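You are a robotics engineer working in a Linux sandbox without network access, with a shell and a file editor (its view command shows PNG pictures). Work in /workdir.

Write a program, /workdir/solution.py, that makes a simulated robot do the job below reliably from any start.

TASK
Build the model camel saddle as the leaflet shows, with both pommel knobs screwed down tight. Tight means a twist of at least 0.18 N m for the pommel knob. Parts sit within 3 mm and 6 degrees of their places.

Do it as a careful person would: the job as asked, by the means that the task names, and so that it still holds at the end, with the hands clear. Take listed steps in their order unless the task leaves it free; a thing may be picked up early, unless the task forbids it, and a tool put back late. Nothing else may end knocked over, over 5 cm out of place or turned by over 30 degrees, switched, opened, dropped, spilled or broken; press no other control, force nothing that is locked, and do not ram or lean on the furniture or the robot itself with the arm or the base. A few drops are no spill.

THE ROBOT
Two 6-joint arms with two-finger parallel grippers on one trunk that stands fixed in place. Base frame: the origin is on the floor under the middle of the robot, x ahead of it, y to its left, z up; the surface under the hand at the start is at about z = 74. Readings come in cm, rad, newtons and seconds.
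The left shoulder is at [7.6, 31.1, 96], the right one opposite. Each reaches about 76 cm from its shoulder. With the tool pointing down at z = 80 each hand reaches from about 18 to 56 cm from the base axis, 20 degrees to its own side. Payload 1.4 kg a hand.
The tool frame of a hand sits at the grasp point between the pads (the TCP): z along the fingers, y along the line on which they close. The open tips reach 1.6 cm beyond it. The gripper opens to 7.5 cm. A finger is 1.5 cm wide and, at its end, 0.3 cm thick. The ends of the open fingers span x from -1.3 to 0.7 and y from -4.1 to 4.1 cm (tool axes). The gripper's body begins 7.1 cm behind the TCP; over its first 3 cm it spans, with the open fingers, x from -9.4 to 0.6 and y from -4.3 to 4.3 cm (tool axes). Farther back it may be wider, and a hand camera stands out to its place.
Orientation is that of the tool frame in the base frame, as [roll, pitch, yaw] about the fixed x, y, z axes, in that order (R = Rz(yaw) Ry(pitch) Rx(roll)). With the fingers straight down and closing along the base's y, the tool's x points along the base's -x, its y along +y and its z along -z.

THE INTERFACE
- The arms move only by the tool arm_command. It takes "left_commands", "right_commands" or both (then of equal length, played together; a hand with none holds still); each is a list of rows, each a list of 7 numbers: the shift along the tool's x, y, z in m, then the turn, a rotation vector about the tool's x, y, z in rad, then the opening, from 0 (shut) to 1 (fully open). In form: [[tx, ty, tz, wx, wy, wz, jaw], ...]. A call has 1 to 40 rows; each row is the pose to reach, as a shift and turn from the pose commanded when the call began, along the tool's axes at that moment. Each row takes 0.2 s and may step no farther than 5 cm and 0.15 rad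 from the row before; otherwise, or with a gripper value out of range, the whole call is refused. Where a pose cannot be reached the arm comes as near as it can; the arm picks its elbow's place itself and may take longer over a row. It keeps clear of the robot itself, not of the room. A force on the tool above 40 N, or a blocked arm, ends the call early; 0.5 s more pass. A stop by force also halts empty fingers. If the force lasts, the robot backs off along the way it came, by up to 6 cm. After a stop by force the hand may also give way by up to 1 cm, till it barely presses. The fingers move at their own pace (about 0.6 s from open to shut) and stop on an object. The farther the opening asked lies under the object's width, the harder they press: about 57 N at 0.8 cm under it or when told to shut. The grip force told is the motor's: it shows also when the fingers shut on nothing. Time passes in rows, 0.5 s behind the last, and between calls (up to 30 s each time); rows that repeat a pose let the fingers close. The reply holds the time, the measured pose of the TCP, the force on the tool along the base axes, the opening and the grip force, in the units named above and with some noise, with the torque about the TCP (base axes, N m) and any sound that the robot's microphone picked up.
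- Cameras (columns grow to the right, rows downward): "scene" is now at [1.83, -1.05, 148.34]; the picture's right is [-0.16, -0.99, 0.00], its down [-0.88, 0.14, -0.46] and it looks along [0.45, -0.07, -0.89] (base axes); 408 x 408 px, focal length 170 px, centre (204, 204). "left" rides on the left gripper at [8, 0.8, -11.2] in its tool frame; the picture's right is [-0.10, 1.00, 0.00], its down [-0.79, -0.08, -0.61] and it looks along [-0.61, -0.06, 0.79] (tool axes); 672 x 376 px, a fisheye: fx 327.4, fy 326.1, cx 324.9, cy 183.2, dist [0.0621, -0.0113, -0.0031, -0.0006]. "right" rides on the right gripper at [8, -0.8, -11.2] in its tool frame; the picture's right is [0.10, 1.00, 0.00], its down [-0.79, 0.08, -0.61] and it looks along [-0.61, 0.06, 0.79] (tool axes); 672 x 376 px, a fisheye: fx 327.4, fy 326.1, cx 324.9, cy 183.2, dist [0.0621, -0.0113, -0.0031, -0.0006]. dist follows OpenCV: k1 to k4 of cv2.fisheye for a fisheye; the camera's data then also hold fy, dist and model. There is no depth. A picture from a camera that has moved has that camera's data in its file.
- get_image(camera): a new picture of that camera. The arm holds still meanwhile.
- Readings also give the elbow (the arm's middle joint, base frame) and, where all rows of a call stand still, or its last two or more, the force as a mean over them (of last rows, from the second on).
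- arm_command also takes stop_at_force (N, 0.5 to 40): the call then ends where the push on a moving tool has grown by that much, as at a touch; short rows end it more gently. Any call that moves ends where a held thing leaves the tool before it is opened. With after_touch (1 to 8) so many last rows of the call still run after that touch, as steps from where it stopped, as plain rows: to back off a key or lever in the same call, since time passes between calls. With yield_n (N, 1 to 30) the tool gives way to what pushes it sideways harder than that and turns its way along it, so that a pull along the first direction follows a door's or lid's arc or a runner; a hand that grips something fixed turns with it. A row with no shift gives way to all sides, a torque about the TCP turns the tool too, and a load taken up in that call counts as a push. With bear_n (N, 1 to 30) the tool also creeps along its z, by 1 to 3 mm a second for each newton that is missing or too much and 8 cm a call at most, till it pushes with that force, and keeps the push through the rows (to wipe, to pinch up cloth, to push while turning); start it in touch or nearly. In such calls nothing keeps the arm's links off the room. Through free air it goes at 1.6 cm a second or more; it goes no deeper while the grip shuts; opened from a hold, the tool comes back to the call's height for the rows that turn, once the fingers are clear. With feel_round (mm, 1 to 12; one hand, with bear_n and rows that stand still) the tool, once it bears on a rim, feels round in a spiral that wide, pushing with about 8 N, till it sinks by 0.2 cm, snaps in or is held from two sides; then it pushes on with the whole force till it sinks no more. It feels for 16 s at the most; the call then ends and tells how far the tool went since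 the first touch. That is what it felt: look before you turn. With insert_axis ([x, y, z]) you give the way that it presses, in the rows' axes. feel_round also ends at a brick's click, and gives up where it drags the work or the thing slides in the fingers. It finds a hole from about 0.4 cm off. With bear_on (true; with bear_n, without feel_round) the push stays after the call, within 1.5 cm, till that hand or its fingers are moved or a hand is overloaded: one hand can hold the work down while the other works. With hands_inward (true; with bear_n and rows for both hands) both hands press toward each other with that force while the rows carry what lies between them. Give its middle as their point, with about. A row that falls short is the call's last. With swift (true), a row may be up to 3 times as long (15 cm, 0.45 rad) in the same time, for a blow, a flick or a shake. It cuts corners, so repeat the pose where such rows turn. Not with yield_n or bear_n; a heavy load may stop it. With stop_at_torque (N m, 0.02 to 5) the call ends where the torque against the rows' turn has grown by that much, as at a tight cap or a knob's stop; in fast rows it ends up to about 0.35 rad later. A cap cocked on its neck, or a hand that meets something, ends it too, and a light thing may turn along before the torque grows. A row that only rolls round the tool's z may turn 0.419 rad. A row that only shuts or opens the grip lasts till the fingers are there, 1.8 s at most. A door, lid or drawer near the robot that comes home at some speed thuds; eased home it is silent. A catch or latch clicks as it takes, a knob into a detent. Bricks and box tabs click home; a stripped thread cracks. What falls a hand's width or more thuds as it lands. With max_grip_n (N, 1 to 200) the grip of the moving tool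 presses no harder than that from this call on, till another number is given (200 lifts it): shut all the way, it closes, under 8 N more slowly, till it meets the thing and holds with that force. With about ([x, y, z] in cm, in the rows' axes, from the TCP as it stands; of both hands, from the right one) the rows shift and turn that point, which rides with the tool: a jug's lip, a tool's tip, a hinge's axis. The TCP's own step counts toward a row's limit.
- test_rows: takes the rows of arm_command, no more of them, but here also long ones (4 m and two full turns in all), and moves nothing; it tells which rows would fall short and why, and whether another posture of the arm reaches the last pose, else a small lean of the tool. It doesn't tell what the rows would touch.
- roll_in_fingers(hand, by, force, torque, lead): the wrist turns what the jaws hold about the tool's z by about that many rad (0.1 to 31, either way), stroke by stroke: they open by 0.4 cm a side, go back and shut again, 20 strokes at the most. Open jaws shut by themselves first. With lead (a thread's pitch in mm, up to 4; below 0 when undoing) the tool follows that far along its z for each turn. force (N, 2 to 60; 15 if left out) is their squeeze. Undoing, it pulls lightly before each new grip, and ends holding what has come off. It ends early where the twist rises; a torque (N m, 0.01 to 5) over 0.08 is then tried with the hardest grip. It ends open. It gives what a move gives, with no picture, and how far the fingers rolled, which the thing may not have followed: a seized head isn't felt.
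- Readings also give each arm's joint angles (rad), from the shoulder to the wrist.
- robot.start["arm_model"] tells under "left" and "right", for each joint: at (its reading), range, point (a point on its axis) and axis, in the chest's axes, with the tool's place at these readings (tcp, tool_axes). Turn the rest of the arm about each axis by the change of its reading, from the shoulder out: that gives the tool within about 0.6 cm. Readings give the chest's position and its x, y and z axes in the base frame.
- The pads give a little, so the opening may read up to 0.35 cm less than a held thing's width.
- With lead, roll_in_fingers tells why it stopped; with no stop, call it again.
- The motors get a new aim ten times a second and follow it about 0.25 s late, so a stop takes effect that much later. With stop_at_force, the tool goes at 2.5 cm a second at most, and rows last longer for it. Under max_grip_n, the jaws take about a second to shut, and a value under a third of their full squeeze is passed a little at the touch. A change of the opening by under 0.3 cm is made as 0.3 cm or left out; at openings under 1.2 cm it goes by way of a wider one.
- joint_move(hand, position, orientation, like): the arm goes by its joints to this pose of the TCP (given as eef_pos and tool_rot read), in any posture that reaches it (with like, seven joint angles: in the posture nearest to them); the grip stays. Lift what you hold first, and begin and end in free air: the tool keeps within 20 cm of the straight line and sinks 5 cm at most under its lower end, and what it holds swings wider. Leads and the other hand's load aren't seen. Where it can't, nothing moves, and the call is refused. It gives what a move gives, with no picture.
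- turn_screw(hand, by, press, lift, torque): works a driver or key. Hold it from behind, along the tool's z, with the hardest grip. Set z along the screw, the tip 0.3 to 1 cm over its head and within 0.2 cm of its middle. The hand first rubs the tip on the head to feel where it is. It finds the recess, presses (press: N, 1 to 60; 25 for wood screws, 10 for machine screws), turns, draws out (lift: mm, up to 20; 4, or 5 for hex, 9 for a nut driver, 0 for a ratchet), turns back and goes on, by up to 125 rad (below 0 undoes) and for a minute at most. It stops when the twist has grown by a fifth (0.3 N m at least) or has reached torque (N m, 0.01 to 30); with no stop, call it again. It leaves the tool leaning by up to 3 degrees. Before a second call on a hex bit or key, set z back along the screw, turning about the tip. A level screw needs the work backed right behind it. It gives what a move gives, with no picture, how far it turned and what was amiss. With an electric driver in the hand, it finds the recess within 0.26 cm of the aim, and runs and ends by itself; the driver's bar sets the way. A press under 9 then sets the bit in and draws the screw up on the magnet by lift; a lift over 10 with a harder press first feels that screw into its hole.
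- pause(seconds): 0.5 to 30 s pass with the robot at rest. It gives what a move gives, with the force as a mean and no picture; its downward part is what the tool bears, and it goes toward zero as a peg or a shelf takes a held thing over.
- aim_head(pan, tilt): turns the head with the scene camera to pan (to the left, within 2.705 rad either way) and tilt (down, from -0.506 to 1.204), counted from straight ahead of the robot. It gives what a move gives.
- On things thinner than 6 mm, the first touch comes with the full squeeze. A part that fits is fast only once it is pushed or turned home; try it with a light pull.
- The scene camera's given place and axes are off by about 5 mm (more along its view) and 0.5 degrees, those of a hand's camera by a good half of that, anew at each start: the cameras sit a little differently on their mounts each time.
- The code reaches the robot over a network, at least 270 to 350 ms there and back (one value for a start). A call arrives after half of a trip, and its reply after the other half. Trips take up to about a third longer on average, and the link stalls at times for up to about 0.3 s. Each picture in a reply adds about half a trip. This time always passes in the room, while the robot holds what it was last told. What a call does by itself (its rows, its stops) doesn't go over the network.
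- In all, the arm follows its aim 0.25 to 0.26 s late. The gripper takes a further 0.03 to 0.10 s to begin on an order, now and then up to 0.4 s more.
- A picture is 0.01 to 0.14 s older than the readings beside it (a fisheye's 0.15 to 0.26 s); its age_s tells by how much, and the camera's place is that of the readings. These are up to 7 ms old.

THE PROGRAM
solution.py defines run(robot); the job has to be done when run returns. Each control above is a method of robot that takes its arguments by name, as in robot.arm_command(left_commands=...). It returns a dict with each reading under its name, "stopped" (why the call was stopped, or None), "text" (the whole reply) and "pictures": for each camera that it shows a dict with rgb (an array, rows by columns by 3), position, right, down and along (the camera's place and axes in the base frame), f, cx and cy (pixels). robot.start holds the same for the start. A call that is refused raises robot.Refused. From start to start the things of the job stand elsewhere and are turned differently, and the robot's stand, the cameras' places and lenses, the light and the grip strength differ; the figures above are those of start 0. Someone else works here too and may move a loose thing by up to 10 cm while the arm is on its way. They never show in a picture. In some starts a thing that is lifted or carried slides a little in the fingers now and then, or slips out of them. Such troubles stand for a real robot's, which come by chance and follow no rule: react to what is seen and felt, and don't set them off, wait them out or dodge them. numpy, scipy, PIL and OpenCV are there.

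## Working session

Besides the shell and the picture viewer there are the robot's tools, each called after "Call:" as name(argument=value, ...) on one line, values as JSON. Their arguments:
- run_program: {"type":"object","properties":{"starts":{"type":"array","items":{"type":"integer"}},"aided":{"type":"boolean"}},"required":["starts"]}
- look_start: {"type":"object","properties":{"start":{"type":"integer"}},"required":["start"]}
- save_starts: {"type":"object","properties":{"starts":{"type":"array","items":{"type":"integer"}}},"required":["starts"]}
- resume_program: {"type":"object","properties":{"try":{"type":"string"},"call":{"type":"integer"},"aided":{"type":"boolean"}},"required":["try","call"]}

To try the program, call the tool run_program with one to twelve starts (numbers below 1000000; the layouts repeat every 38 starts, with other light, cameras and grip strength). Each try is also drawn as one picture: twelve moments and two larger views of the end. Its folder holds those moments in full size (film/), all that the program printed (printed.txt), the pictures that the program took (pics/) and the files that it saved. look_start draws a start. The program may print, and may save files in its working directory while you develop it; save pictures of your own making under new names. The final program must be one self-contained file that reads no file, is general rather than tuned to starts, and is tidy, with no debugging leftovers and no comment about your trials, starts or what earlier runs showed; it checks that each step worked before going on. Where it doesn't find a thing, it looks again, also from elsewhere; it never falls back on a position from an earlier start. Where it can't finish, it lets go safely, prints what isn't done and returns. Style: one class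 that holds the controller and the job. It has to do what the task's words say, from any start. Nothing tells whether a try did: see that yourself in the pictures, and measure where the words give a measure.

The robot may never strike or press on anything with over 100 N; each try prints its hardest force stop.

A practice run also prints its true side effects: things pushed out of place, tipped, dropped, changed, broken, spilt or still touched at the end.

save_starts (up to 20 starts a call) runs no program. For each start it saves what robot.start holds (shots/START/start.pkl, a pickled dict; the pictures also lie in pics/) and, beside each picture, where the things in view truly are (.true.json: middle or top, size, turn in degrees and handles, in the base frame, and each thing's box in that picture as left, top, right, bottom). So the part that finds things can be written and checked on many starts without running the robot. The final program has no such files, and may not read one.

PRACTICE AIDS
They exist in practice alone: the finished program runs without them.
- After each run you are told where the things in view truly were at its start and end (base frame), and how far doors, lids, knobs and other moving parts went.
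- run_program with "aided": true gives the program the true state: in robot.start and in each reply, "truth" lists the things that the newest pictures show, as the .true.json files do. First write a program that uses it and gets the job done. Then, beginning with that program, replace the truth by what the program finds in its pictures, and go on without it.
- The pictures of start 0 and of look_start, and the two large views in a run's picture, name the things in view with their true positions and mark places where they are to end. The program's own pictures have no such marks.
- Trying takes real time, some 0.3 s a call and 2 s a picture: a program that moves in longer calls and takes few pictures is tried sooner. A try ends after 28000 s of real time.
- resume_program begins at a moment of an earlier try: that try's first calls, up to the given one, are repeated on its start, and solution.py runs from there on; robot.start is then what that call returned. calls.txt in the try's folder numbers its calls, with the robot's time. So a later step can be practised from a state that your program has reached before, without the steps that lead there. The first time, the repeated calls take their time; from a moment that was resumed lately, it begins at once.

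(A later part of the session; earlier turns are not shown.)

```bash
cd /workdir && sed -n 1,330p src/7_job.py
```

```text
# ---------------------------------------------------------------- the job

# The tool's true pose differs from its reading by a shift and a turn in the axes before the last joint.
# Their sigmas: for a constant, for a slope along each joint and for a part that holds only nearby.
USUAL_JOINTS = np.array([0, 0.5, 1.6, 1.0, 0, 0])
ERROR_SIGMA = np.ravel([[0.35, 0.35, 0.55] + [rad(2.2)] * 3, [0.35, 0.7, 0.35] + [rad(0.7)] * 3]
                       + [[0.35] * 3 + [rad(0.7)] * 3] * 4 + [[0.15] * 3 + [rad(0.7)] * 3, [0.12] * 3 + [rad(0.25)] * 3])
BACKLASH = np.array([0.08] * 3 + [rad(0.15)] * 3)
FRICTION = rad([0.08, 0.42, 0.22, 0.32, 0.12, 0.12])
MIN_SLACK = 0.06
MIN_ROOM = 0.4
PICK_RISE = 3.2
THREAD, LEAD, TIGHT = 0.62, 0.1, 0.26
TRIES = np.array([[0, 0, 0], [0, 0, 0], [0.25, 0, 0], [-0.25, 0, 0], [0, 0.2, 0], [0, -0.2, 0], [0.5, 0, 0], [-0.5, 0, 0]])
FOOTPRINT = box([0, 0, 10], [25, 15.2, 20])


class SaddleBuilder:
    """Moves the arms by what the cameras show and builds the saddle step by step."""

    def __init__(self, robot):
        self.robot = robot
        self.random = np.random.default_rng(0)
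        self.arms = [Record(name=name, side=side, jaw=1.0, load=None, hold=None, errors=0 * ERROR_SIGMA,
                            spread=np.diag(ERROR_SIGMA ** 2), seen_at=USUAL_JOINTS, sag=np.zeros(6))
                     for name, side in (("left", 1), ("right", -1))]
        self.note(robot.start)
        for arm in self.arms:
            arm.aim = arm.read
            arm.mount = inv(arm.read) @ make_view(robot.start["pictures"][arm.name]).T
        self.things = []
        self.frame = None

    # ------------------------------------------------------------ readings and plain moves

    def note(self, reply):
        for arm in self.arms:
            R = Rotation.from_euler("xyz", reply[arm.name + "_tool_rot"]).as_matrix()
            arm.read = pose(reply[arm.name + "_eef_pos"], R)
            arm.width = reply[arm.name + "_width"]
        return reply

    def error_terms(self, arm, joints):
        nearness = np.exp(-(norm(joints - arm.seen_at, axis=-1, keepdims=True) / 0.6) ** 2)
        return np.concatenate([np.ones_like(nearness), joints - USUAL_JOINTS, nearness], -1)

    def error_at(self, arm, read):
        """The true pose of the tool in the axes of its reading, for one or many readings."""
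        joints = joints_of(arm.side, read)
        error = self.error_terms(arm, joints) @ arm.errors.reshape(-1, 6)
        roll = poses_of(0, joints[..., 5:] * UP)
        return roll @ poses_of(error[..., :3], error[..., 3:]) @ np.swapaxes(roll, -1, -2)

    def tool(self, arm):
        return arm.read @ self.error_at(arm, arm.read)

    def as_read(self, arm, T, rounds=3):
        """What the readings tell when the tool truly is at T."""
        read = T
        for _ in range(rounds):
            read = T @ inv(self.error_at(arm, read))
        return read

    def joints(self, arm, T=None, rounds=3):
        """The joints' readings now, or with the tool at T."""
        return joints_of(arm.side, arm.read if T is None else self.as_read(arm, T, rounds))

    def send(self, arm, path, touch=False, **limits):
        """Plays a path of joint readings. The command leads each joint by its sag and by its friction."""
        start = self.joints(arm)
        lead, commands = joints_of(arm.side, arm.aim) - start, []
        for before, joints in zip([start, start, *path], [start, *path]):
            lead = np.clip(lead + 4 * (joints - before), arm.sag - FRICTION, arm.sag + FRICTION)
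            commands.append(tool_of(arm.side, joints + lead))
        size = 40 if limits else 20
        for first in range(0, len(commands), size):
            chunk = commands[first:first + size]
            rows = [[*(untwist(inv(arm.aim) @ T) * [0.01, 0.01, 0.01, 1, 1, 1]), arm.jaw] for T in chunk]
            reply = self.note(self.robot.arm_command(**{arm.name + "_commands": rows}, **limits))
            arm.aim = arm.read if reply["stopped"] else chunk[-1]
            if reply["stopped"] and limits:
                return reply
            if reply["stopped"]:
                raise RuntimeError("the arm was stopped: " + str(reply["stopped"]))
        if not touch:
            lead += path[-1] - self.joints(arm)
            arm.sag = np.clip(arm.sag, lead - FRICTION, lead + FRICTION)
        return reply

    def glide(self, arm, T, step=1.5, touch=False):
        """One straight move of the tool to T, with time to settle."""
        goal = self.as_read(arm, T)
        distance, angle = gap(arm.read, goal)
        count = int(max(distance / step, angle / 0.09)) + 1
        poses = np.array([between(arm.read, goal, min(i / count, 1)) for i in range(1, count + 4)])
        return self.send(arm, joints_of(arm.side, poses), touch)

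    def move(self, arm, T, step=1.5):
        """A straight move through free air, repeated where it falls short."""
        for _ in range(3):
            self.glide(arm, T, step)
            distance, angle = gap(self.tool(arm), T)
            if distance + 6 * angle < 0.6:
                return
            if distance > 2:
                break
        raise RuntimeError("the hand does not get to its place")

    def set_jaw(self, arm, width):
        arm.jaw = float(np.clip(width / FULL_OPENING, 0, 1))
        self.send(arm, [self.joints(arm)] * 2, touch=True)

    # ------------------------------------------------------------ what is where

    def add(self, sort, T, base=None, doubt=1.0):
        self.things.append(Record(tag=object(), kind=sort, T=T, base=base, doubt=doubt))
        return self.things[-1]

    def group(self, thing):
        """The thing and all that it carries."""
        return [thing] + [part for other in self.things if other.base is thing for part in self.group(other)]

    def root(self, thing):
        return self.root(thing.base) if thing.base else thing

    def standing(self):
        """The things that stand on the table."""
        held = [arm.load for arm in self.arms]
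        return [thing for thing in self.things if not (thing.base or thing in held or thing.kind is LEAFLET)]

    def shift(self, thing, T):
        motion = T @ inv(thing.T)
        for member in self.group(thing):
            member.T = motion @ member.T

    def bodies(self, without=()):
        """The (shape, pose) of all things, held ones where the hands now are."""
        for arm in self.arms:
            if arm.load:
                self.shift(arm.load, self.tool(arm) @ arm.hold)
        return [(thing.kind.form, thing.T) for thing in self.things if thing not in without]

    def hand(self, arm):
        load = [(part.kind.form, arm.hold @ inv(arm.load.T) @ part.T) for part in self.carried(arm)]
        return hand_solids(arm.width if arm.load else max(arm.width, arm.jaw * FULL_OPENING), load)

    def carried(self, arm):
        return self.group(arm.load) if arm.load else []

    def cloud(self, without=()):
        return np.vstack([BEAM] + [apply(T, form.cloud) for form, T in self.bodies(without)])

    # ------------------------------------------------------------ looking

    def picture(self, camera):
        return make_view(self.robot.get_image(camera=camera)["pictures"][camera])

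    def calibrate(self, arm):
        """Finds how the camera sits on the hand from the fingers' outline against the table."""
        span = freedom(0.17, 0.2, 0.35, 0.004, 0.004, 0.004)
        for width, reaches in ((FULL_OPENING, (14, 8, 4, 2)), (4.5, (6, 3, 2))):
            self.set_jaw(arm, width)
            view = self.picture(arm.name)
            view.T = arm.mount
            fit = fit_edges(view, [(FINGER, T, 0 * span) for T in finger_poses(arm.width)], span, reaches=reaches)
            arm.mount, span = fit.camera, span @ np.linalg.cholesky(fit.spread)

    def hand_view(self, arm):
        """A new picture from the hand, with the camera where the arm is believed to hold it."""
        view = self.picture(arm.name)
        joints = self.joints(arm)
        fade = np.r_[np.ones(len(ERROR_SIGMA) - 6), self.error_terms(arm, joints)[-1] * np.ones(6)]
        arm.errors = arm.errors * fade
        arm.spread = arm.spread * np.outer(fade, fade) + np.diag((1 - fade ** 2) * ERROR_SIGMA ** 2)
        arm.spread[-6:, -6:] += np.diag(BACKLASH ** 2)
        arm.seen_at = joints
        view.T = self.tool(arm) @ arm.mount
        view.blind = hidden_by_hand(view, arm.mount, arm.width)
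        view.arm = arm
        return view

    def camera_span(self, arm):
        """Six directions in which the arm's errors may lie: how they move the camera and change the errors."""
        terms = np.kron(self.error_terms(arm, arm.seen_at), np.eye(6))
        root = np.linalg.cholesky(terms @ arm.spread @ terms.T)
        return adjoint(inv(arm.mount) @ pose(R=rz(arm.seen_at[5]))) @ root, arm.spread @ terms.T @ inv(root).T

    def match(self, view, things, search=0.0):
        """Fits loose things, with what they carry, and the arm's errors to a hand picture.

        Notes for each whether it was seen: None where too little of it is in view.
        """
        arm = view.arm
        camera, gain = self.camera_span(arm)
        parts = [part for thing in things for part in self.group(thing)]
        blocks = [camera] + [freedom(0.04, 0.04, 0, 0, 0, 0.004) if part.base else
                             freedom(part.doubt, part.doubt, 0, 0, 0, part.doubt / 12) for part in parts]
        ends = np.cumsum([block.shape[1] for block in blocks])
        camera, *spans = [np.pad(block, ((0, 0), (end - block.shape[1], ends[-1] - end)))
                          for block, end in zip(blocks, ends)]
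        for part, span in zip(parts, spans):
            span[5] *= not part.kind.round
            if part.base:
                span += adjoint(inv(part.T) @ part.base.T) @ spans[parts.index(part.base)]
        movers = [(part.kind.form, part.T, span) for part, span in zip(parts, spans)]
        others = self.bodies(parts)
        reaches = (12, 6, 3, 2) if search else (6, 3, 2)
        fits = [fit_edges(view, movers, camera, others, reaches)]
        if search and fits[0].amount > 8 and fits[0].worst < 0.6:
            main = int(np.argmax(np.trace(fits[0].amounts, axis1=1, axis2=2)))
            for motion in search_edges(view, [mover[:2] for mover in movers], main, search, (-0.07, 0.0, 0.07), others):
                start = state_for(view, movers[main], camera, motion)
                fits.append(fit_edges(view, movers, camera, others, reaches, start))
        fit = max(fits, key=lambda f: f.share + f.worst - f.cost / 300 - (f.amount < 0.5 * fits[0].amount))
        self.last_fit = fit
        for thing in things:
            own = [self.root(part) is thing for part in parts]
            found = thing.found = tally(fit.hits[own], fit.amounts[own])
            thing.seen = None if found.amount < (8 if thing.kind.round else 40) else bool(
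                found.share > 0.47 and found.worst > 0.38)
        good = [thing for thing in things if thing.seen]
        if good and any(thing.seen is False for thing in things):
            self.match(view, good, search)
        elif good:
            arm.errors = arm.errors + gain @ fit.state[:6]
            arm.spread = arm.spread - gain @ (np.eye(6) - fit.spread[:6, :6]) @ gain.T
            view.T = self.tool(arm) @ arm.mount
            for part, T in zip(parts, fit.poses):
                if self.root(part).seen:
                    part.T, part.doubt = T, 0.12

    def look(self, arm, thing, search=0.0):
        """Corrects the arm and the things in view by a picture, and makes sure that the thing is there."""
        view = self.hand_view(arm)
        root = self.root(thing)
        self.match(view, self.standing(), search)
        if root.seen is False:
            root.doubt = 1.0
            self.match(view, [root], 2.5)
        if root.seen is False:
            raise RuntimeError(f"the {root.kind.name} is not where it was")
        view.seen = root.seen
        return view

    def measure_hold(self, view):
        """Measures how the load sits between the pads: where it was last seen, or else where it has slid to."""
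        arm, thing = view.arm, view.arm.load
        members = self.carried(arm)
        others = self.bodies(members)
        tool = self.tool(arm)
        span = freedom(0.4, 0.04, 0.4, 0.004, 0.04 if thing.kind in (ARCH, FRAME) else 0.006, 0.02 if thing.kind is ARCH else 0.006)
        poses = [tool @ arm.taken @ inv(thing.T) @ part.T for part in members]
        movers = [(part.kind.form, T, adjoint(inv(T) @ tool) @ span) for part, T in zip(members, poses)]
        fit = fit_edges(view, movers, 0 * span, others, (5, 3, 2), arm.slide)
        if not arm.slide.any() or fit.share + fit.worst < arm.grade - 0.15:
            starts = [arm.slide + [x, 0, z, 0, 0, 0] for x in (-1.2, 0, 1.2) for z in (-1.2, 0, 1.2)]
            fit = max([fit] + [fit_edges(view, movers, 0 * span, others, (10, 5, 3, 2), start) for start in starts],
                      key=lambda f: f.share + f.worst - f.cost / 200 + 0.08 * (f is fit))
        self.last_fit = fit
        if fit.share < 0.35:
            raise RuntimeError(f"the {thing.kind.name} is not seen in the hand")
        arm.hold, arm.slide, arm.grade = inv(tool) @ fit.poses[0], fit.state, fit.share + fit.worst

    # ------------------------------------------------------------ planning

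    def reach_cost(self, arm, tools, rise):
        """For tool poses with a straight way up by `rise`: 0 with joints to spare, infinite out of reach."""
        spare = np.inf
        for height in (-0.3, rise):
            joints = self.joints(arm, raised(tools, height), 1)
            spare = np.minimum(spare, slack(joints))
        return np.where(spare > MIN_SLACK, 4 * np.maximum(0.3 - spare, 0) + 0.1 * np.abs(joints[..., 5]), np.inf)

    def best_turn(self, arm, sort, T, grasp, rise, cloud):
        """Of the ways to hold a thing at T that look alike: (cost, the tool in the thing's axes)."""
        holds = sort.turns @ grasp
        costs = self.reach_cost(arm, T @ holds, rise)
        hand = hand_solids(self.opening(sort))
        best = (np.inf, None)
        for i in np.argsort(costs):
            if costs[i] >= best[0]:
                break
            room = 1.5
            for height in np.arange(0, rise + 1, 1.5):
                tool = raised(T @ holds[i], min(height, rise))
                room = clearance(links_of(arm.side, joints_of(arm.side, tool))[0], tool, hand, cloud, room)
            if room > MIN_ROOM and costs[i] + 1.5 - room < best[0]:
                best = (costs[i] + 1.5 - room, holds[i])
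        return best

    @staticmethod
    def opening(sort):
        return min(sort.width + 2.4, FULL_OPENING)

    def plan(self, thing, targets, upright=False, source=None):
        """The best arm and grasp to take a thing to one of the targets, or None."""
        sort = thing.kind
        source = thing.T if source is None else source
        around = self.cloud(self.group(thing))
        own = np.vstack([apply(inv(thing.T) @ part.T, part.kind.form.cloud) for part in self.group(thing)])
        best = Record(cost=np.inf)
        for cost, grasp in sort.grasps[:1] if upright else sort.grasps:
            for arm in self.arms:
                if arm.load or cost >= best.cost:
                    continue
                first, take = self.best_turn(arm, sort, source, grasp, PICK_RISE, np.vstack([around, apply(source, own)]))
                for target in targets:
                    if cost + first < best.cost:
                        rise = sort.clear + 1 if target[2, 3] > TABLE + 0.5 else 2.5
                        second, give = self.best_turn(arm, sort, target, grasp, rise,
                                                      np.vstack([around, apply(target, own)]))
                        if cost + first + second < best.cost:
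                            best = Record(cost=cost + first + second, arm=arm, thing=thing, take=take,
                                          target=target @ give @ inv(take))
        return best if best.cost < np.inf else None

    def routes(self, start, goal):
        """Corner lists from start to goal: the straight way, then ever longer detours, mostly upward."""
        routes = []
        for size in np.linspace(0.1, 1, 120):
            corners = [end + size * (self.random.normal(0, 0.22, 6) + [0, -0.6 * self.random.random(), 0, 0, 0, 0])
                       for end in (start, goal)]
            if self.random.random() < 0.4:
                corners = [np.mean(corners, 0)]
            if slack(np.array(corners)).min() > 0.1:
                routes.append([start, *corners, goal])
        return [[start, goal]] + sorted(routes, key=lambda r: norm(np.diff(r, axis=0) * [2, 2, 2, 1, 1, 0.5], axis=1).sum())

    def room(self, arm, joints, hand, cloud, enough):
        """The tool's place at these readings, and the arm's distance from the cloud."""
```

```bash
cd /workdir && sed -n 330,640p src/7_job.py
```

```text
        """The tool's place at these readings, and the arm's distance from the cloud."""
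        links, R = links_of(arm.side, joints)
        read = pose(links[2] + R @ HAND, R)
        tool = read @ self.error_at(arm, read)
        return tool[:3, 3], clearance(links, tool, hand, cloud, enough)

    def travel(self, arm, goal):
        """Takes the arm to the joint angles by a way that keeps clear of everything known."""
        other = self.arms[arm.side > 0]
        start, hand = self.joints(arm), self.hand(arm)
        cloud = np.vstack([self.cloud(self.carried(arm)), arm_cloud(other.side, self.joints(other), self.hand(other))])
        ends = [self.room(arm, joints, hand, cloud, 5) for joints in (start, goal)]
        if ends[1][1] < 0.2 or slack(goal) < 0:
            raise RuntimeError("the hand's goal is blocked or out of reach")

        def free(joints, margin):
            place, room = self.room(arm, joints, hand, cloud, margin)
            return room >= min(margin, *(least - 0.2 + 0.05 * margin * norm(place - end) for end, least in ends))

        routes = self.routes(start, goal)
        for margin in (5, 2.5, 1.2):
            for corners in routes:
                if all(free(joints, margin) for joints in corners[1:-1]) and all(
                        free(joints, margin) for joints in self.random.permutation(joint_path(arm.side, corners, 1.5, 0.1))):
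                    return self.send(arm, joint_path(arm.side, corners, 3, 0.1) + [goal, goal])
        raise RuntimeError("there is no free way for the arm")

    def park(self, arm):
        goal = np.array([1.2 * arm.side, 0, 1.7, 1.2, 0, 0])
        if norm(self.joints(arm) - goal) > 0.2:
            self.travel(arm, goal)

    def approach(self, arm, thing, goal):
        """Brings the hand to goal(), near the thing, after a look at it from a safe distance."""
        self.park(self.arms[arm.side > 0])
        hand, cloud = self.hand(arm), self.cloud(self.carried(arm))
        back = unit(goal()[:3, 0] * [1, 1, 0])
        stands = []
        for up in (0, 2, 4, 6):
            for away in (-3, 0, 3, 6, 9):
                joints = self.joints(arm, pose(up * UP + away * back) @ goal())
                if slack(joints) > 0.03:
                    stands.append((self.room(arm, joints, hand, cloud, 4)[1] + 0.1 * up - 0.12 * abs(away - 3), joints))
        if not stands:
            raise RuntimeError(f"the {thing.kind.name} is out of reach")
        self.travel(arm, max(stands, key=lambda stand: stand[0])[1])
        for other in self.standing():
            other.doubt = max(other.doubt, 0.3)
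        view = self.look(arm, thing, search=2.5)
        if arm.load:
            self.measure_hold(view)
        self.travel(arm, self.joints(arm, goal()))
        return self.look(arm, thing, search=1.5)

    # ------------------------------------------------------------ handling

    def come_down(self, arm, thing, goal, heights, within, lever=0.0):
        """Goes down by steps over goal(), which follows the thing as it is seen.

        Joints that keep their direction lag steadily, so each step makes up for the miss of the last.
        At the end the point `lever` under the tool is within the given distance of its line.
        """
        for i, height in enumerate([*heights, *[heights[-1]] * 4]):
            self.glide(arm, raised(goal(), height), 0.5)
            view = self.look(arm, thing)
            if not view.seen:
                raise RuntimeError(f"the {thing.kind.name} is not in view")
            if arm.load and i < len(heights):
                self.measure_hold(view)
            point = goal()[:3, 3] + (height - lever) * UP
            miss = apply(self.tool(arm) @ inv(raised(goal(), height)), point) - point
            if i >= len(heights) - 1 and norm(miss * [1, 1, 0.4]) + 4 * gap(self.tool(arm), goal())[1] < within:
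                break

    def pick(self, arm, thing, take):
        sort = thing.kind
        self.set_jaw(arm, self.opening(sort))
        self.approach(arm, thing, lambda: raised(thing.T @ take, PICK_RISE))
        self.come_down(arm, thing, lambda: thing.T @ take, (PICK_RISE - 0.7, 1.2, 0.4, 0), 0.15)
        self.set_jaw(arm, 0)
        if abs(arm.width - sort.width) > 0.4:
            raise RuntimeError(f"the fingers missed the {sort.name}")
        slip = untwist(inv(take) @ inv(thing.T) @ self.tool(arm)) * [1, 0, 1, 0, 1, sort is ARCH]
        arm.load, thing.base = thing, None
        arm.hold = arm.taken = inv(take @ twist(slip))
        arm.slide = np.zeros(6)
        self.move(arm, raised(self.tool(arm), PICK_RISE), 0.7)
        self.measure_hold(self.hand_view(arm))

    def let_go(self, arm, base, rise):
        thing = arm.load
        self.bodies()
        arm.load, thing.base = None, base
        self.set_jaw(arm, self.opening(thing.kind))
        self.move(arm, raised(self.tool(arm), rise))

    def set_down(self, arm, target):
        """Stands the load on the table."""
        thing = arm.load
        self.travel(arm, self.joints(arm, raised(target @ inv(arm.hold), 2.5)))
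        view = self.hand_view(arm)
        self.match(view, self.standing(), 1.5)
        self.measure_hold(view)
        self.move(arm, raised(target @ inv(arm.hold), 0.8))
        self.glide(arm, raised(target @ inv(arm.hold), -0.4), 0.25, touch=True)
        self.let_go(arm, None, PICK_RISE)
        self.shift(thing, target)
        thing.doubt = 0.6
        self.look(arm, thing, search=1.5)

    def insert(self, arm, base, local):
        """Fits the load at the pose `local` in the axes of `base`."""
        thing, sort = arm.load, arm.load.kind
        aside = np.zeros(3)

        def goal():
            return base.T @ local @ pose(aside) @ inv(arm.hold)

        def lower(height, step):
            """Goes down and tells how high above its seat the load has stayed."""
            self.glide(arm, raised(goal(), height), step, touch=True)
            self.measure_hold(self.look(arm, base))
            return (self.tool(arm) @ arm.hold - base.T @ local)[2, 3]

        def enters():
            if sort is KNOB:
                return lower(THREAD - 0.4, 0.15) < (THREAD + sort.entry) / 2 + 0.05
            return lower(sort.entry - 1.3, 0.2) < sort.entry - 0.6 and any(lower(-0.6, 0.3) < 0.45 for _ in range(2))

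        if sort is KNOB:
            local = local @ pose(R=rz(self.widest_sweep(arm, goal())[0]))
        top = max(sort.clear + 1, sort.entry + 2.2)
        self.measure_hold(self.approach(arm, base, lambda: raised(goal(), top)))
        for aside in TRIES:
            self.come_down(arm, base, goal, sort.entry + np.array([1.8, 1.1, 0.65, 0.3]), 0.13, inv(arm.hold)[2, 3])
            if enters():
                break
            self.move(arm, raised(self.tool(arm), goal()[2, 3] + top - self.tool(arm)[2, 3]), 0.7)
        else:
            raise RuntimeError(f"the {sort.name} does not go in")
        if sort is KNOB:
            self.screw(arm, base, local)
        else:
            self.let_go(arm, self.frame, PICK_RISE + 1)
        thing.T = base.T @ local
        self.look(arm, base)

    # ------------------------------------------------------------ screwing

    def sweeps(self, arm, T):
        """For turns of the tool from T about the upright through it: how far it could then go on clockwise."""
        turns = -np.arange(64) * np.pi / 32
        joints = self.joints(arm, pose(T[:3, 3]) @ poses_of(0, turns[:, None] * UP) @ pose(R=T[:3, :3]))
        hand, cloud = hand_solids(self.opening(KNOB)), self.cloud(self.carried(arm) + self.group(self.frame))
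        free = np.array([slack(q) > MIN_SLACK and self.room(arm, q, hand, cloud, 2)[1] > 1 for q in joints])
        return turns, np.array([np.argmin(np.roll(free, -i)) - 1 for i in range(64)]) * np.pi / 32

    def widest_sweep(self, arm, T):
        turns, lengths = self.sweeps(arm, T)
        if lengths.max() < 0.6:
            raise RuntimeError("the hand has no room to turn the knob")
        return turns[lengths.argmax()], lengths.max()

    def stroke(self, arm, start, axis, idle, careful):
        """Turns the gripped knob clockwise about the point `axis` till it is tight or the wrist can go no farther.

        The hand presses down, so that the frame does not turn along. `idle` collects the torques of the free thread.
        Returns the angle turned and the twist reached.
        """
        length = self.sweeps(arm, start)[1][0]
        angle = torque = 0.0
        while angle < length and torque < TIGHT:
            step = 0.1 if careful or torque > 0.08 else 0.4
            angles = np.minimum(angle + step * np.array([0, 0.2, 0.4, 0.6, 0.8, 1, 1, 1]), length)
            press = 0.6 + 3 * max(torque, 0.15 * careful)
            path = pose(axis - press * UP) @ poses_of(0, -angles[:, None] * UP) @ pose(-axis) @ start
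            readings = [self.send(arm, self.joints(arm, path), touch=True)[arm.name + "_torque"][2]]
            usual = np.median(idle[:60])
            if readings[0] - usual > 0.05:
                readings += [self.robot.pause(seconds=0.5)[arm.name + "_torque"][2] for _ in range(3)]
            angle, torque = angles[-1], np.mean(readings) - usual
            careful &= angle < 0.5
            idle.append(readings[0])
        return angle, torque

    def screw(self, arm, base, local):
        """Screws down the knob on its stud, till a fresh grip finds it tight again at once."""
        knob, idle = arm.load, [0.0, 0.03, 0.06]
        rise, total, torque = THREAD, 0.0, 0.0
        take = inv(arm.hold)
        while total < 2 * THREAD / LEAD * 2 * np.pi:
            seat = raised(base.T @ local, rise)
            was_tight = torque >= TIGHT
            angle, torque = self.stroke(arm, seat @ take, seat[:3, 3], idle, torque > 0.08)
            total += max(angle, 0.5)
            rise = max(THREAD - total * LEAD / (2 * np.pi), 0)
            arm.load, knob.base, knob.T = None, self.frame, raised(base.T @ local, rise)
            self.glide(arm, raised(self.tool(arm), -0.1), touch=True)
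            self.set_jaw(arm, self.opening(KNOB))
            if was_tight and torque >= TIGHT and angle < 0.45:
                return self.move(arm, raised(self.tool(arm), PICK_RISE))
            take = pose(R=rz(heading(inv(knob.T) @ self.tool(arm) @ pose(R=DOWN)))) @ KNOB.grasps[0][1]
            back = wrap(self.widest_sweep(arm, knob.T @ take)[0] - np.pi + 0.5) + np.pi - 0.5
            turns = np.linspace(0, back, int(abs(back) / 0.09) + 2)
            self.send(arm, self.joints(arm, knob.T @ poses_of(0, turns[:, None] * UP) @ take))
            take = pose(R=rz(back)) @ take
            self.look(arm, base, search=1.0)
            self.come_down(arm, base, lambda: raised(base.T @ local, rise) @ take, (0,), 0.15)
            self.set_jaw(arm, 0)
            if abs(arm.width - KNOB.width) > 0.4:
                raise RuntimeError("the knob is not on its stud")
        raise RuntimeError("the knob does not get tight")

    def carry(self, plan):
        self.pick(plan.arm, plan.thing, plan.take)
        self.set_down(plan.arm, plan.target)

    def ferry(self, thing, targets, upright):
        """Takes a part to a free spot on the table from which an arm can fit it."""
        cloud = self.cloud([thing])
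        spots = [pose([x, y, TABLE], rz(angle)) for x in range(24, 50, 4) for y in range(-40, 41, 4)
                 for angle in ((0,) if thing.kind.round else rad([0, 45, 90, 135]))]
        for spot in sorted(spots, key=lambda T: norm(T[:3, 3] - thing.T[:3, 3]) + norm(T[:3, 3] - targets[0][:3, 3]) / 2):
            if -depth_in(thing.kind.form.hull, apply(inv(spot), cloud)).max() > 4:
                onward = self.plan(thing, targets, upright, spot)
                plan = onward and onward.cost < 2.5 and self.plan(thing, [spot])
                if plan:
                    return self.carry(plan)
        raise RuntimeError(f"no arm can bring the {thing.kind.name}")

    # ------------------------------------------------------------ the frame's place

    def free_slots(self, sort, slots):
        fitted = [thing for thing in self.group(self.frame) if thing.kind is sort]
        return [slot for slot in slots
                if all(norm((self.frame.T @ slot - thing.T)[:3, 3]) > 3 for thing in fitted)]

    def loose(self, sort):
        return [thing for thing in self.things if thing.kind is sort and self.root(thing) is not self.frame]

    def site_costs(self, sites):
        """How hard the steps still to do are to reach with the frame at each of the sites."""
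        total = np.zeros(len(sites))
        cloud = self.cloud()
        for sort, slots in STEPS:
            for thing, slot in zip(self.loose(sort), self.free_slots(sort, slots)):
                costs = np.full(len(sites), 20.0)
                for cost, grasp in sort.grasps[:1] if sort is KNOB else sort.grasps:
                    for arm in self.arms:
                        first = self.best_turn(arm, sort, thing.T, grasp, PICK_RISE, cloud)[0]
                        first = first if thing.base else min(first, 2)
                        if cost + first < 8:
                            tools = (sites @ slot)[:, None] @ sort.turns[::max(len(sort.turns) // 4, 1)] @ grasp
                            costs = np.minimum(costs, cost + first + self.reach_cost(arm, tools, sort.clear + 1).min(1))
                total += costs
        return total

    def place_frame(self):
        """Moves the frame to where the arms reach it well, unless it stands so."""
        sites = np.array([self.frame.T] + [pose([x, y, TABLE], rz(rad(angle))) for x in range(28, 48, 2)
                                           for y in range(-18, 19, 3) for angle in range(0, 180, 15)])
        cloud = self.cloud(self.group(self.frame))
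        rooms = np.array([-depth_in(FOOTPRINT, apply(inv(site), cloud)).max() for site in sites])
        usable_sites = (rooms > 2) & np.array([apply(site, FOOTPRINT.corners)[:, 0].min() > 22 for site in sites])
        usable_sites[0] = True
        sites, rooms = sites[usable_sites], rooms[usable_sites]
        costs = self.site_costs(sites) + 0.5 * np.maximum(5 - rooms, 0)
        costs[1:] += 1.5
        for i in np.argsort(costs)[:20]:
            if i == 0:
                return
            plan = self.plan(self.frame, [sites[i]])
            if plan:
                return self.carry(plan)

    # ------------------------------------------------------------ the job

    def fit_next(self, sort, slots):
        targets = [self.frame.T @ slot for slot in self.free_slots(sort, slots)]
        plans = [plan for plan in (self.plan(thing, targets, sort is KNOB) for thing in self.loose(sort)) if plan]
        if not plans:
            return self.ferry(self.loose(sort)[0], targets, sort is KNOB)
        plan = min(plans, key=lambda p: p.cost)
        base = self.frame
        if sort.round:
            base = min((part for part in self.group(self.frame) if part.kind is ARCH),
                       key=lambda arch: norm((arch.T - plan.target)[:2, 3]))
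        local = inv(base.T) @ plan.target
        if sort.round:
            local[:2, 3] = 0
        self.pick(plan.arm, plan.thing, plan.take)
        self.insert(plan.arm, base, local)

    def build(self):
        self.survey()
        if len(self.group(self.frame)) == 1:
            self.place_frame()
        for sort, slots in STEPS:
            while self.free_slots(sort, slots):
                self.fit_next(sort, slots)
        for arm in self.arms:
            self.park(arm)


def run(robot):
    SaddleBuilder(robot).build()
```

```bash
cd /workdir && cat tmp/devjob.py tmp/aided.py tmp/dev.py tmp/ft.py tmp/build.py tmp/ed.py tmp/mkstate.py; ls runs | tail -20
```

```text
import pickle, time, traceback
np.set_printoptions(precision=2, suppress=True, linewidth=200)
NAMES = {'saddle frame': FRAME, 'arch rack': ARCH_RACK, 'lattice rack': LATTICE_RACK, 'saddle seat': SEAT, 'pommel collar': COLLAR,
         'pommel knob': KNOB, 'side lattice': LATTICE, 'saddle arch': ARCH, 'leaflet': LEAFLET}
def truthT(t): return pose([t['centre'][0], t['centre'][1], t['foot_top_z'][0]], rz(rad(t['yaw'])))
def six(T): return untwist(T) * [1, 1, 1, 57.3, 57.3, 57.3]
class Tap:
    def __init__(s, robot): s.r = robot; s.n = 0; s.start = robot.start; s.Refused = robot.Refused; s.last = robot.start; s.truth = robot.start.get('truth', [])
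    def __getattr__(s, name):
        def f(**kw):
            r = getattr(s.r, name)(**kw); s.n += 1; s.last = r
            if r.get('truth'): s.truth = r['truth']
            return r
        return f
class Dev(SaddleBuilder):
    def __init__(s, robot):
        s.log = []; s.depth = 0; R = Tap(robot)
        if 'left' not in R.start.get('pictures', {}) or 'right' not in R.start['pictures']:
            R.start = dict(R.pause(seconds=1)); R.start['pictures'] = {}; R.start['truth'] = []
            for c in ('left', 'right', 'scene'):
                r = R.get_image(camera=c); R.start['pictures'].update(r['pictures']); R.start['truth'] += r.get('truth') or []
        super().__init__(R)
    def p(s, *a): print(f'[{s.robot.n}]', *a)
    def snap(s):
        return dict(arms=[dict(vars(a), load=None if a.load is None else s.things.index(a.load)) for a in s.arms],
                    things=[dict(vars(t), tag=None, found=None, kind=t.kind.name, base=None if t.base is None else s.things.index(t.base)) for t in s.things])
    def send(s, arm, path, *a, **o):
        r = super().send(arm, path, *a, **o); poses = [tool_of(arm.side, path[-1])]
        odd = {k: v for k, v in r.items() if v and not k.startswith(('left_', 'right_', 'chest', 'head', 'time', 'text', 'truth', 'pictures')) and 'allow' not in k}
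        s.log.append(dict(n=s.robot.n, what='send', arm=arm.name, goal=poses[-1], read=arm.read, aim=arm.aim, touch=bool(a and a[0] or o.get('touch')), last=path[-1] - path[max(len(path) - 6, 0)], force=r[arm.name + '_contact_force']))
        if VERBOSE > 2 or odd and not o.get("stop_at_torque"): s.p('  send', arm.name, len(poses), 'miss', six(pose(-poses[-1][:3, 3]) @ arm.read @ pose(R=poses[-1][:3, :3].T)), 'F', r[arm.name + '_contact_force'], 'w', arm.width, odd or '')
        return r
    def picture(s, camera):
        v = super().picture(camera)
        s.log.append(dict(n=s.robot.n, what='pic', cam=camera, truth=s.robot.last.get('truth'), **s.snap())); return v
    def match(s, view, things, search=0.):
        top = not s.depth; s.depth += 1; C = view.T; T0 = [t.T for t in things]; t0 = time.process_time()
        try: super().match(view, things, search)
        finally: s.depth -= 1
        if top:
            s.log.append(dict(n=s.robot.n, what='match', cam=view.T, **s.snap()))
            if VERBOSE > 1 or any(t.seen is False for t in things):
                s.p('  match', view.arm.name[0], 'cam', six(inv(C) @ view.T).round(1), ' '.join(f"{t.kind.name.replace(' ', '')[-7:]}{'' if t.seen else '!!'}:{t.found.share:.2f}/{t.found.worst:.2f}n{t.found.amount:.0f}d{norm((t.T - T)[:3, 3]):.1f}" for t, T in zip(things, T0) if t.seen is not None), f'{time.process_time() - t0:.1f}s')
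    def held_error(s, a):
        """true place of the load less the believed one, in the load's axes, gauge taken from the nearest big thing"""
        s.bodies(); tr = s.robot.last.get('truth') or []; L = a.load
        c = [t for t in tr if NAMES.get(t['name']) is L.kind]
        ref = [(norm((o.T - L.T)[:2, 3]), o.T @ inv(min(truthT(t) @ o.kind.turns, key=lambda A: gap(A, o.T)[1]))) for o in s.standing() if not o.kind.round
               for t in tr if NAMES.get(t['name']) is o.kind and norm((truthT(t) - o.T)[:3, 3]) < 2]
        if not c: return ''
        G = min(ref, key=lambda r: r[0])[1] if ref else np.eye(4)
        t = min(c, key=lambda t: norm((truthT(t) - L.T)[:3, 3])); C = L.kind.form.hull.middle
        return f"true-believed {apply(inv(L.T) @ G, t['centre']) - C} yaw {wrap(t['yaw'] - np.degrees(heading(inv(G) @ L.T)), 180) * (not L.kind.round):.1f} tilt {t['tilt']}/{np.degrees(np.arccos(min(L.T[2, 2], 1))):.1f}"
    def measure_hold(s, view):
        a = view.arm; H = a.hold; K = a.taken
        try: super().measure_hold(view)
        finally:
            f = s.last_fit
            if VERBOSE > 1 or norm((a.hold - H)[:3, 3]) > .15: s.p('  hold', a.load.kind.name, f'{f.share:.2f} {f.worst:.2f} n{f.amount:.0f} c{f.cost:.0f}', six(inv(K) @ a.hold), s.held_error(a))
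            s.log.append(dict(n=s.robot.n, what='hold', cam=view.T, **s.snap()))
    def come_down(s, arm, thing, goal, heights, *a):
        n = s.robot.n; super().come_down(arm, thing, goal, heights, *a); G = raised(goal(), heights[-1]); T = s.tool(arm)
        s.p(' down', (s.robot.n - n) // 2 - len(heights), 'more; miss', T[:3, 3] - G[:3, 3], six(T @ inv(G))[3:], s.held_error(arm) if arm.load else '')
    def pick(s, arm, thing, take):
        s.p('PICK', arm.name, thing.kind.name, thing.T[:3, 3], 'at', take[:3, 3], 'pitch', round(np.degrees(np.arccos(-take[2, 2]))), 'yaw', round(np.degrees(heading(take @ pose(R=DOWN)))))
        super().pick(arm, thing, take); s.p(' picked w', arm.width, 'error', six(s.error_at(arm, arm.read)))
    def stroke(s, arm, start, axis, idle, careful):
        r = super().stroke(arm, start, axis, idle, careful)
        if VERBOSE > 1 or r[1] > .08: s.p('  stroke', np.array(r), 'idle', np.array([np.median(idle), np.std(idle[:60]), len(idle)]), 'lag', np.degrees(joints_of(arm.side, arm.aim) - s.joints(arm))[5].round(1))
        return r
    def set_down(s, arm, target):
        s.p('SET DOWN', target[:3, 3], round(np.degrees(heading(target)))); super().set_down(arm, target)
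    def insert(s, arm, base, local):
        s.p('INSERT', arm.load.kind.name, local[:3, 3]); super().insert(arm, base, local); s.show()
    def show(s):
        tr = s.robot.truth; fr = [t for t in tr if t['name'] == 'saddle frame']
        if fr:
            B = inv(truthT(fr[0])); o = ''
            for t in tr:
                q = apply(B, [*t['centre'][:2], t['foot_top_z'][0]])
                if abs(q[0]) < 12 and abs(q[1]) < 8 and t is not fr[0]: o += f" {t['name'].split()[1]}{q} y{wrap(t['yaw'] - fr[0]['yaw'], 180):.0f} t{t['tilt']}"
            s.p(' truth frame', fr[0]['centre'][:2], fr[0]['yaw'], o)
    def from_truth(s, truth):
        for t in sorted(truth, key=lambda t: t['foot_top_z'][0]):
            if t['name'] in NAMES:
                k = NAMES[t['name']]; T = truthT(t)
                if not any(o.kind is k and norm((o.T - T)[:3, 3]) < 2.5 for o in s.things): s.add(k, T)
        s.frame = next((t for t in s.things if t.kind is FRAME), None)
        for k, slots in STEPS:
            for t in s.things:
                if s.frame and t.kind is k and any(norm((s.frame.T @ q - t.T)[:3, 3]) < 1.5 for q in slots): t.base = s.frame
        for rack, k in ((ARCH_RACK, ARCH), (LATTICE_RACK, LATTICE)):
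            parts = [t for t in s.things if t.kind is k and t.base is None]
            r = next((t for t in s.things if t.kind is rack), None)
            if r is None and len(parts) == 2: r = s.add(rack, raised(between(parts[0].T, parts[1].T, .5), -1.1))
            for t in parts: t.base = r
        s.frame = next((t for t in s.things if t.kind is FRAME), None)
    def build(s):
        try: super().build()
        except Exception as x: s.p("FAILED", repr(x), " < ".join(f"{f.name}:{f.lineno}" for f in traceback.extract_tb(x.__traceback__)[::-1][:7]))
        finally: pickle.dump(s.log, open('log.pkl', 'wb'))
def run(robot): Dev(robot).build()
VERBOSE = True
def survey(s):
    s.from_truth(s.robot.start['truth'])
    for arm in s.arms: s.park(arm)
    s.robot.aim_head(pan=0, tilt=0.95); s.picture('scene'); s.from_truth(s.robot.truth)
    for arm in s.arms:
        for i, (swing, out, pitch) in enumerate(((0.1, 27, 25), (-0.6, 32, 25))):
            R = rz(swing * arm.side)
            s.travel(arm, joints_of(arm.side, pose(shoulder_of(arm.side) + R @ [out, 0, 7], R @ ry(-rad(pitch)) @ DOWN)))
            if i == 0:
                s.calibrate(arm); s.set_jaw(arm, 0)
            v = s.hand_view(arm); s.from_truth(s.robot.truth)
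            s.match(v, s.standing(), 4)
        s.park(arm)
Dev.survey = survey
# dev stand-in for re-finding: truth
_look = Dev.look
def look(s, arm, thing, search=0.):
    try: return _look(s, arm, thing, search)
    except RuntimeError:
        r = s.root(thing); c = [truthT(t) for t in s.robot.truth if NAMES.get(t['name']) is r.kind]
        T = min(c, key=lambda T: norm((T - r.T)[:3, 3])); T = min(T @ r.kind.turns, key=lambda A: gap(A, r.T)[1])
        s.p('MOVED', r.kind.name, six(inv(r.T) @ T)); s.shift(r, T); r.doubt = 1.; s.moved = True
        return _look(s, arm, thing, 2.5)
Dev.look = look
_approach = Dev.approach
def approach(s, arm, thing, goal):
    for _ in range(3):
        s.moved = False; v = _approach(s, arm, thing, goal)
        if not s.moved: return v
Dev.approach = approach
VERBOSE = 1
import pickle,sys,time,json
from PIL import Image
import glob
for f in sorted(glob.glob('/workdir/src/[1-7]_*.py')): exec(compile(open(f).read(),f,'exec'))
sys.path.insert(0,'/workdir/tmp')
from sheet import sheet
np.set_printoptions(precision=2,suppress=True,linewidth=200)
def load(run):
    import glob
    return pickle.load(open(glob.glob(f'/workdir/runs/{run}*')[0]+'/log.pkl','rb'))
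def overlay(view,bodies,scale=2,crop=None,others=(),pad=20):
    im=cv2.resize(view.rgb,None,fx=scale,fy=scale,interpolation=cv2.INTER_CUBIC);allp=[]
    for i,(f,T) in enumerate(bodies):
        e=visible_edges(view,f,T,[b for j,b in enumerate(bodies) if j!=i]+list(others),most=5000)
        for p,s in zip(e.pixels,e.sign):
            q=(p+.5)*scale-.5
            cv2.circle(im,(int(q[0]*16),int(q[1]*16)),14,(0,255,0) if s else (0,200,255),-1,cv2.LINE_AA,4)
        allp.append(e.pixels)
    im=Image.fromarray(im)
    if crop:
        a=np.vstack(allp)
        if len(a):
            c=(a.min(0)+a.max(0))/2*scale; im=im.crop((int(c[0]-crop[0]/2),int(c[1]-crop[1]/2),int(c[0]-crop[0]/2)+crop[0],int(c[1]-crop[1]/2)+crop[1]))
    return im.rotate(180) if view.bend is not None else im
def truthT(t): return pose([t['centre'][0],t['centre'][1],t['foot_top_z'][0]],rz(rad(t['yaw'])))
def toolT(rd,h): return pose(rd[h+'_eef_pos'],Rotation.from_euler('xyz',rd[h+'_tool_rot']).as_matrix())
def zoom(view,u0,v0,w,h,scale):
    # crop of the raw (unrotated) picture with a pixel grid
    im=cv2.resize(view.rgb[v0:v0+h,u0:u0+w],None,fx=scale,fy=scale,interpolation=cv2.INTER_CUBIC)
    im=(255*(im/255.)**.7).astype(np.uint8)
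    for u in range((u0//20+1)*20,u0+w,20):
        x=int((u-u0+.5)*scale);cv2.line(im,(x,0),(x,8),(0,255,255));cv2.putText(im,str(u),(x-12,20),0,.4,(0,255,255))
        for v in range((v0//20+1)*20,v0+h,20): cv2.circle(im,(x,int((v-v0+.5)*scale)),1,(0,255,255),-1)
    for v in range((v0//20+1)*20,v0+h,20):
        y=int((v-v0+.5)*scale);cv2.line(im,(0,y),(8,y),(0,255,255));cv2.putText(im,str(v),(10,y+4),0,.4,(0,255,255))
    return Image.fromarray(im)
def crude_blind(v,h):
    pts=np.array([[0,0],[560,0],[572,90],[520,170],[442,242],[428,242],[436,80],[356,80],[356,50],[278,50],[278,226],[260,228],[148,86],[215,30],[215,0]])
    if h=='left': pts=np.array([[150,0],[117,86],[150,150],[257,244],[270,244],[256,92],[345,84],[345,46],[422,46],[424,230],[438,230],[558,88],[490,20],[490,0]])
    else: pts=pts[1:]
    m=np.zeros((376,672),np.uint8);cv2.fillPoly(m,[np.int32([671,375]-pts)],1)
    v.blind=cv2.dilate(m,np.ones((7,7),np.uint8))>0
def rectify(v,T,xs,ys,ppc=40):
    # picture on the plane z=0 of T
    X,Y=np.meshgrid(np.arange(xs[0],xs[1],1/ppc),np.arange(ys[1],ys[0],-1/ppc))
    px=project(v,apply(inv(v.T)@T,np.dstack([X,Y,0*X]))).astype(np.float32)
    im=cv2.remap(v.rgb,px,None,cv2.INTER_CUBIC);im=(255*(im/255.)**.65).astype(np.uint8)
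    for x in range(int(np.ceil(xs[0])),int(xs[1])+1):
        cv2.putText(im,str(x),(int((x-xs[0])*ppc)-4,12),0,.4,(0,255,255))
        for y in range(int(np.ceil(ys[0])),int(ys[1])+1): cv2.circle(im,(int((x-xs[0])*ppc),int((ys[1]-y)*ppc)),1,(0,255,255),-1)
    for y in range(int(np.ceil(ys[0])),int(ys[1])+1): cv2.putText(im,str(y),(2,int((ys[1]-y)*ppc)+4),0,.4,(0,255,255))
    return Image.fromarray(im)
exec(open('/workdir/tmp/devjob.py').read())
KIND={k.name:k for k in NAMES.values()}
def pics(folder):
    """picture log entries with views (stated camera pose)"""
    L=pickle.load(open(folder+'/log.pkl','rb'));P=[e for e in L if e['what']=='pic']
    files=[f for f in sorted(glob.glob(folder+'/pics/*.png'),key=lambda f:int(f.split('/')[-1].split('_')[0])) if not f.split('/')[-1].startswith('000')]
    assert len(files)>=len(P),(len(files),len(P))
    for e,f in zip(P,files[len(files)-len(P):]): e['file']=f;assert e['cam'] in f
    return L,P
def viewof(f):
    return make_view({**json.load(open(f[:-3]+'json')),'rgb':np.array(Image.open(f).convert('RGB'))})
def alltruth(P):
    out=[]
    for e in P:
        for t in e['truth'] or []:
            if t['name'] in NAMES and not any(o['name']==t['name'] and norm(np.subtract(o['centre'],t['centre']))<1 for o in out): out.append(t)
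    return out
def state_at(L,n,what=None):
    return [e for e in L if e['n']==n and 'things' in e and (what is None or e['what']==what)][-1]
def shot(folder,n,scale=1.5,raw=False,gamma=.7,box=None):
    """overlay of the believed state after the picture of call n"""
    L,P=CACHE.setdefault(folder,None) or CACHE.__setitem__(folder,pics(folder)) or CACHE[folder]
    e=[p for p in P if p['n']<=n][-1];v=viewof(e['file']);s=state_at(L,e['n'])
    if e['cam']!='scene':
        A=s['arms'][e['cam']=='right'];v.T=s['cam'] if not isinstance(s['cam'],str) else v.T;v.blind=hidden_by_hand(v,A['mount'],A['width'])
    v.rgb=(255*(v.rgb/255.)**gamma).astype(np.uint8)
    im=overlay(v,[] if raw else [(KIND[t['kind']].form,t['T']) for t in s['things']],scale)
    return im.crop([int(b*scale) for b in box]) if box else im
CACHE={}
exec(open('/workdir/tmp/dev.py').read())
GROUPS=[[(LEAFLET,np.eye(4))],[(FRAME,np.eye(4))]]+[[(r,np.eye(4))]+[(IN_RACK[r.name][0],T) for T in IN_RACK[r.name][1]] for r in (ARCH_RACK,LATTICE_RACK)]+[[(SEAT,np.eye(4))]]
def test(v,tr,name):
    global LOG
    t0=time.time();tab=find_table(v);g=table_grid(1.5,(14,100));g=g[depth_in(tab,g)>1];others=[];o=name
    for parts in GROUPS:
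        LOG=[];k=parts[0][0];T=find(v,parts,g,others);c=[truthT(t) for t in tr if NAMES.get(t['name']) is k]
        near=lambda T:c and norm((T-c[0])[:3,3])<3 and abs(wrap(heading(T)-heading(c[0]),2*np.pi/len(k.turns)))<.15
        good=max([l for l in LOG if near(l[1])],key=lambda l:sum(l[2:5]),default=None);bad=max([l for l in LOG if not near(l[1])],key=lambda l:sum(l[2:5]),default=None)
        f=lambda l:'/'.join(f'{x*100:.0f}' for x in l[2:5]) if l else '-'
        o+=f" |{'NONE' if T is None else ('?' if not c else '%.1f'%norm((T-c[0])[:3,3]) if near(T) else 'WRONG')} {f(good)} {f(bad)}"
        if T is not None: others+=[(s.form,T@l) for s,l in parts]
    print(o,f'{time.time()-t0:.0f}s',flush=True);return tab,others
if __name__=='__main__':
  ims=[]
  for d in sorted(glob.glob('runs/008*')):
    L,P=pics(d);e=[p for p in P if p['cam']=='scene'][0];v=viewof(e['file']);tab,B=test(v,alltruth(P),d[14:])
    c=tab.corners[tab.corners[:,2]>0]*[1,1,0]+[0,0,TABLE];cv2.polylines(v.rgb,[cv2.convexHull(np.int32(pixels_of(v,c)))],True,(255,0,255));ims.append(overlay(v,B,1).crop((0,100,408,310)))
  sheet(ims,4,'tmp/v.png',1,['']*12)
import sys,glob
parts=[open(f).read().rstrip('\n') for f in sorted(glob.glob('/workdir/src/[1-7]_*.py'))]+[open(f'/workdir/tmp/{a}.py').read() for a in sys.argv[1:]]
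open('/workdir/solution.py','w').write('\n\n\n'.join(parts)+'\n')
compile(open('/workdir/solution.py').read(),'s','exec')
class Ed:
    def __init__(s,f): s.f='/workdir/'+f; s.s=open(s.f).read()
    def sub(s,a,b):
        assert s.s.count(a)==1,(s.s.count(a),a); s.s=s.s.replace(a,b); s.w(); return s
    def cut(s,a,b,new):
        i=s.s.index(a); j=s.s.index(b,i+1) if b else len(s.s); s.s=s.s[:i]+new+s.s[j:]; s.w(); return s
    def w(s): open(s.f,'w').write(s.s)
# usage: mkstate.py folder  -> tmp/state.py embeds the last snapshot
import sys,base64
exec(open('/workdir/tmp/dev.py').read())
L=pickle.load(open(sys.argv[1]+'/log.pkl','rb'));n=int(sys.argv[2]) if len(sys.argv)>2 else 1e9
s=[e for e in L if 'things' in e and e['n']<=n][-1]
open('/workdir/tmp/state.py','w').write(f'''import base64
STATE = pickle.loads(base64.b64decode({base64.b64encode(pickle.dumps(dict(arms=s['arms'],things=s['things'])))!r}))
def restore(s):
    K = {{k.name: k for k in NAMES.values()}}
    s.things = [Record(**dict(t, tag=object(), kind=K[t['kind']])) for t in STATE['things']]
    for t in s.things: t.base = None if t.base is None else s.things[t.base]
    for a, d in zip(s.arms, STATE['arms']):
        vars(a).update({{k: v for k, v in d.items() if k not in ('read', 'width')}}); a.load = None if a.load is None else s.things[a.load]
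    s.frame = next(t for t in s.things if t.kind is FRAME)
''')
008_start4
008_start5
008_start6
008_start7
008_start8
008_start9
009_start0
010_start0
011_start0
012_start0
013_start0
014_start0
015_start0
016_start0
017_start0
018_start0
019_start0
020_start0
021_start0
021_start1
```

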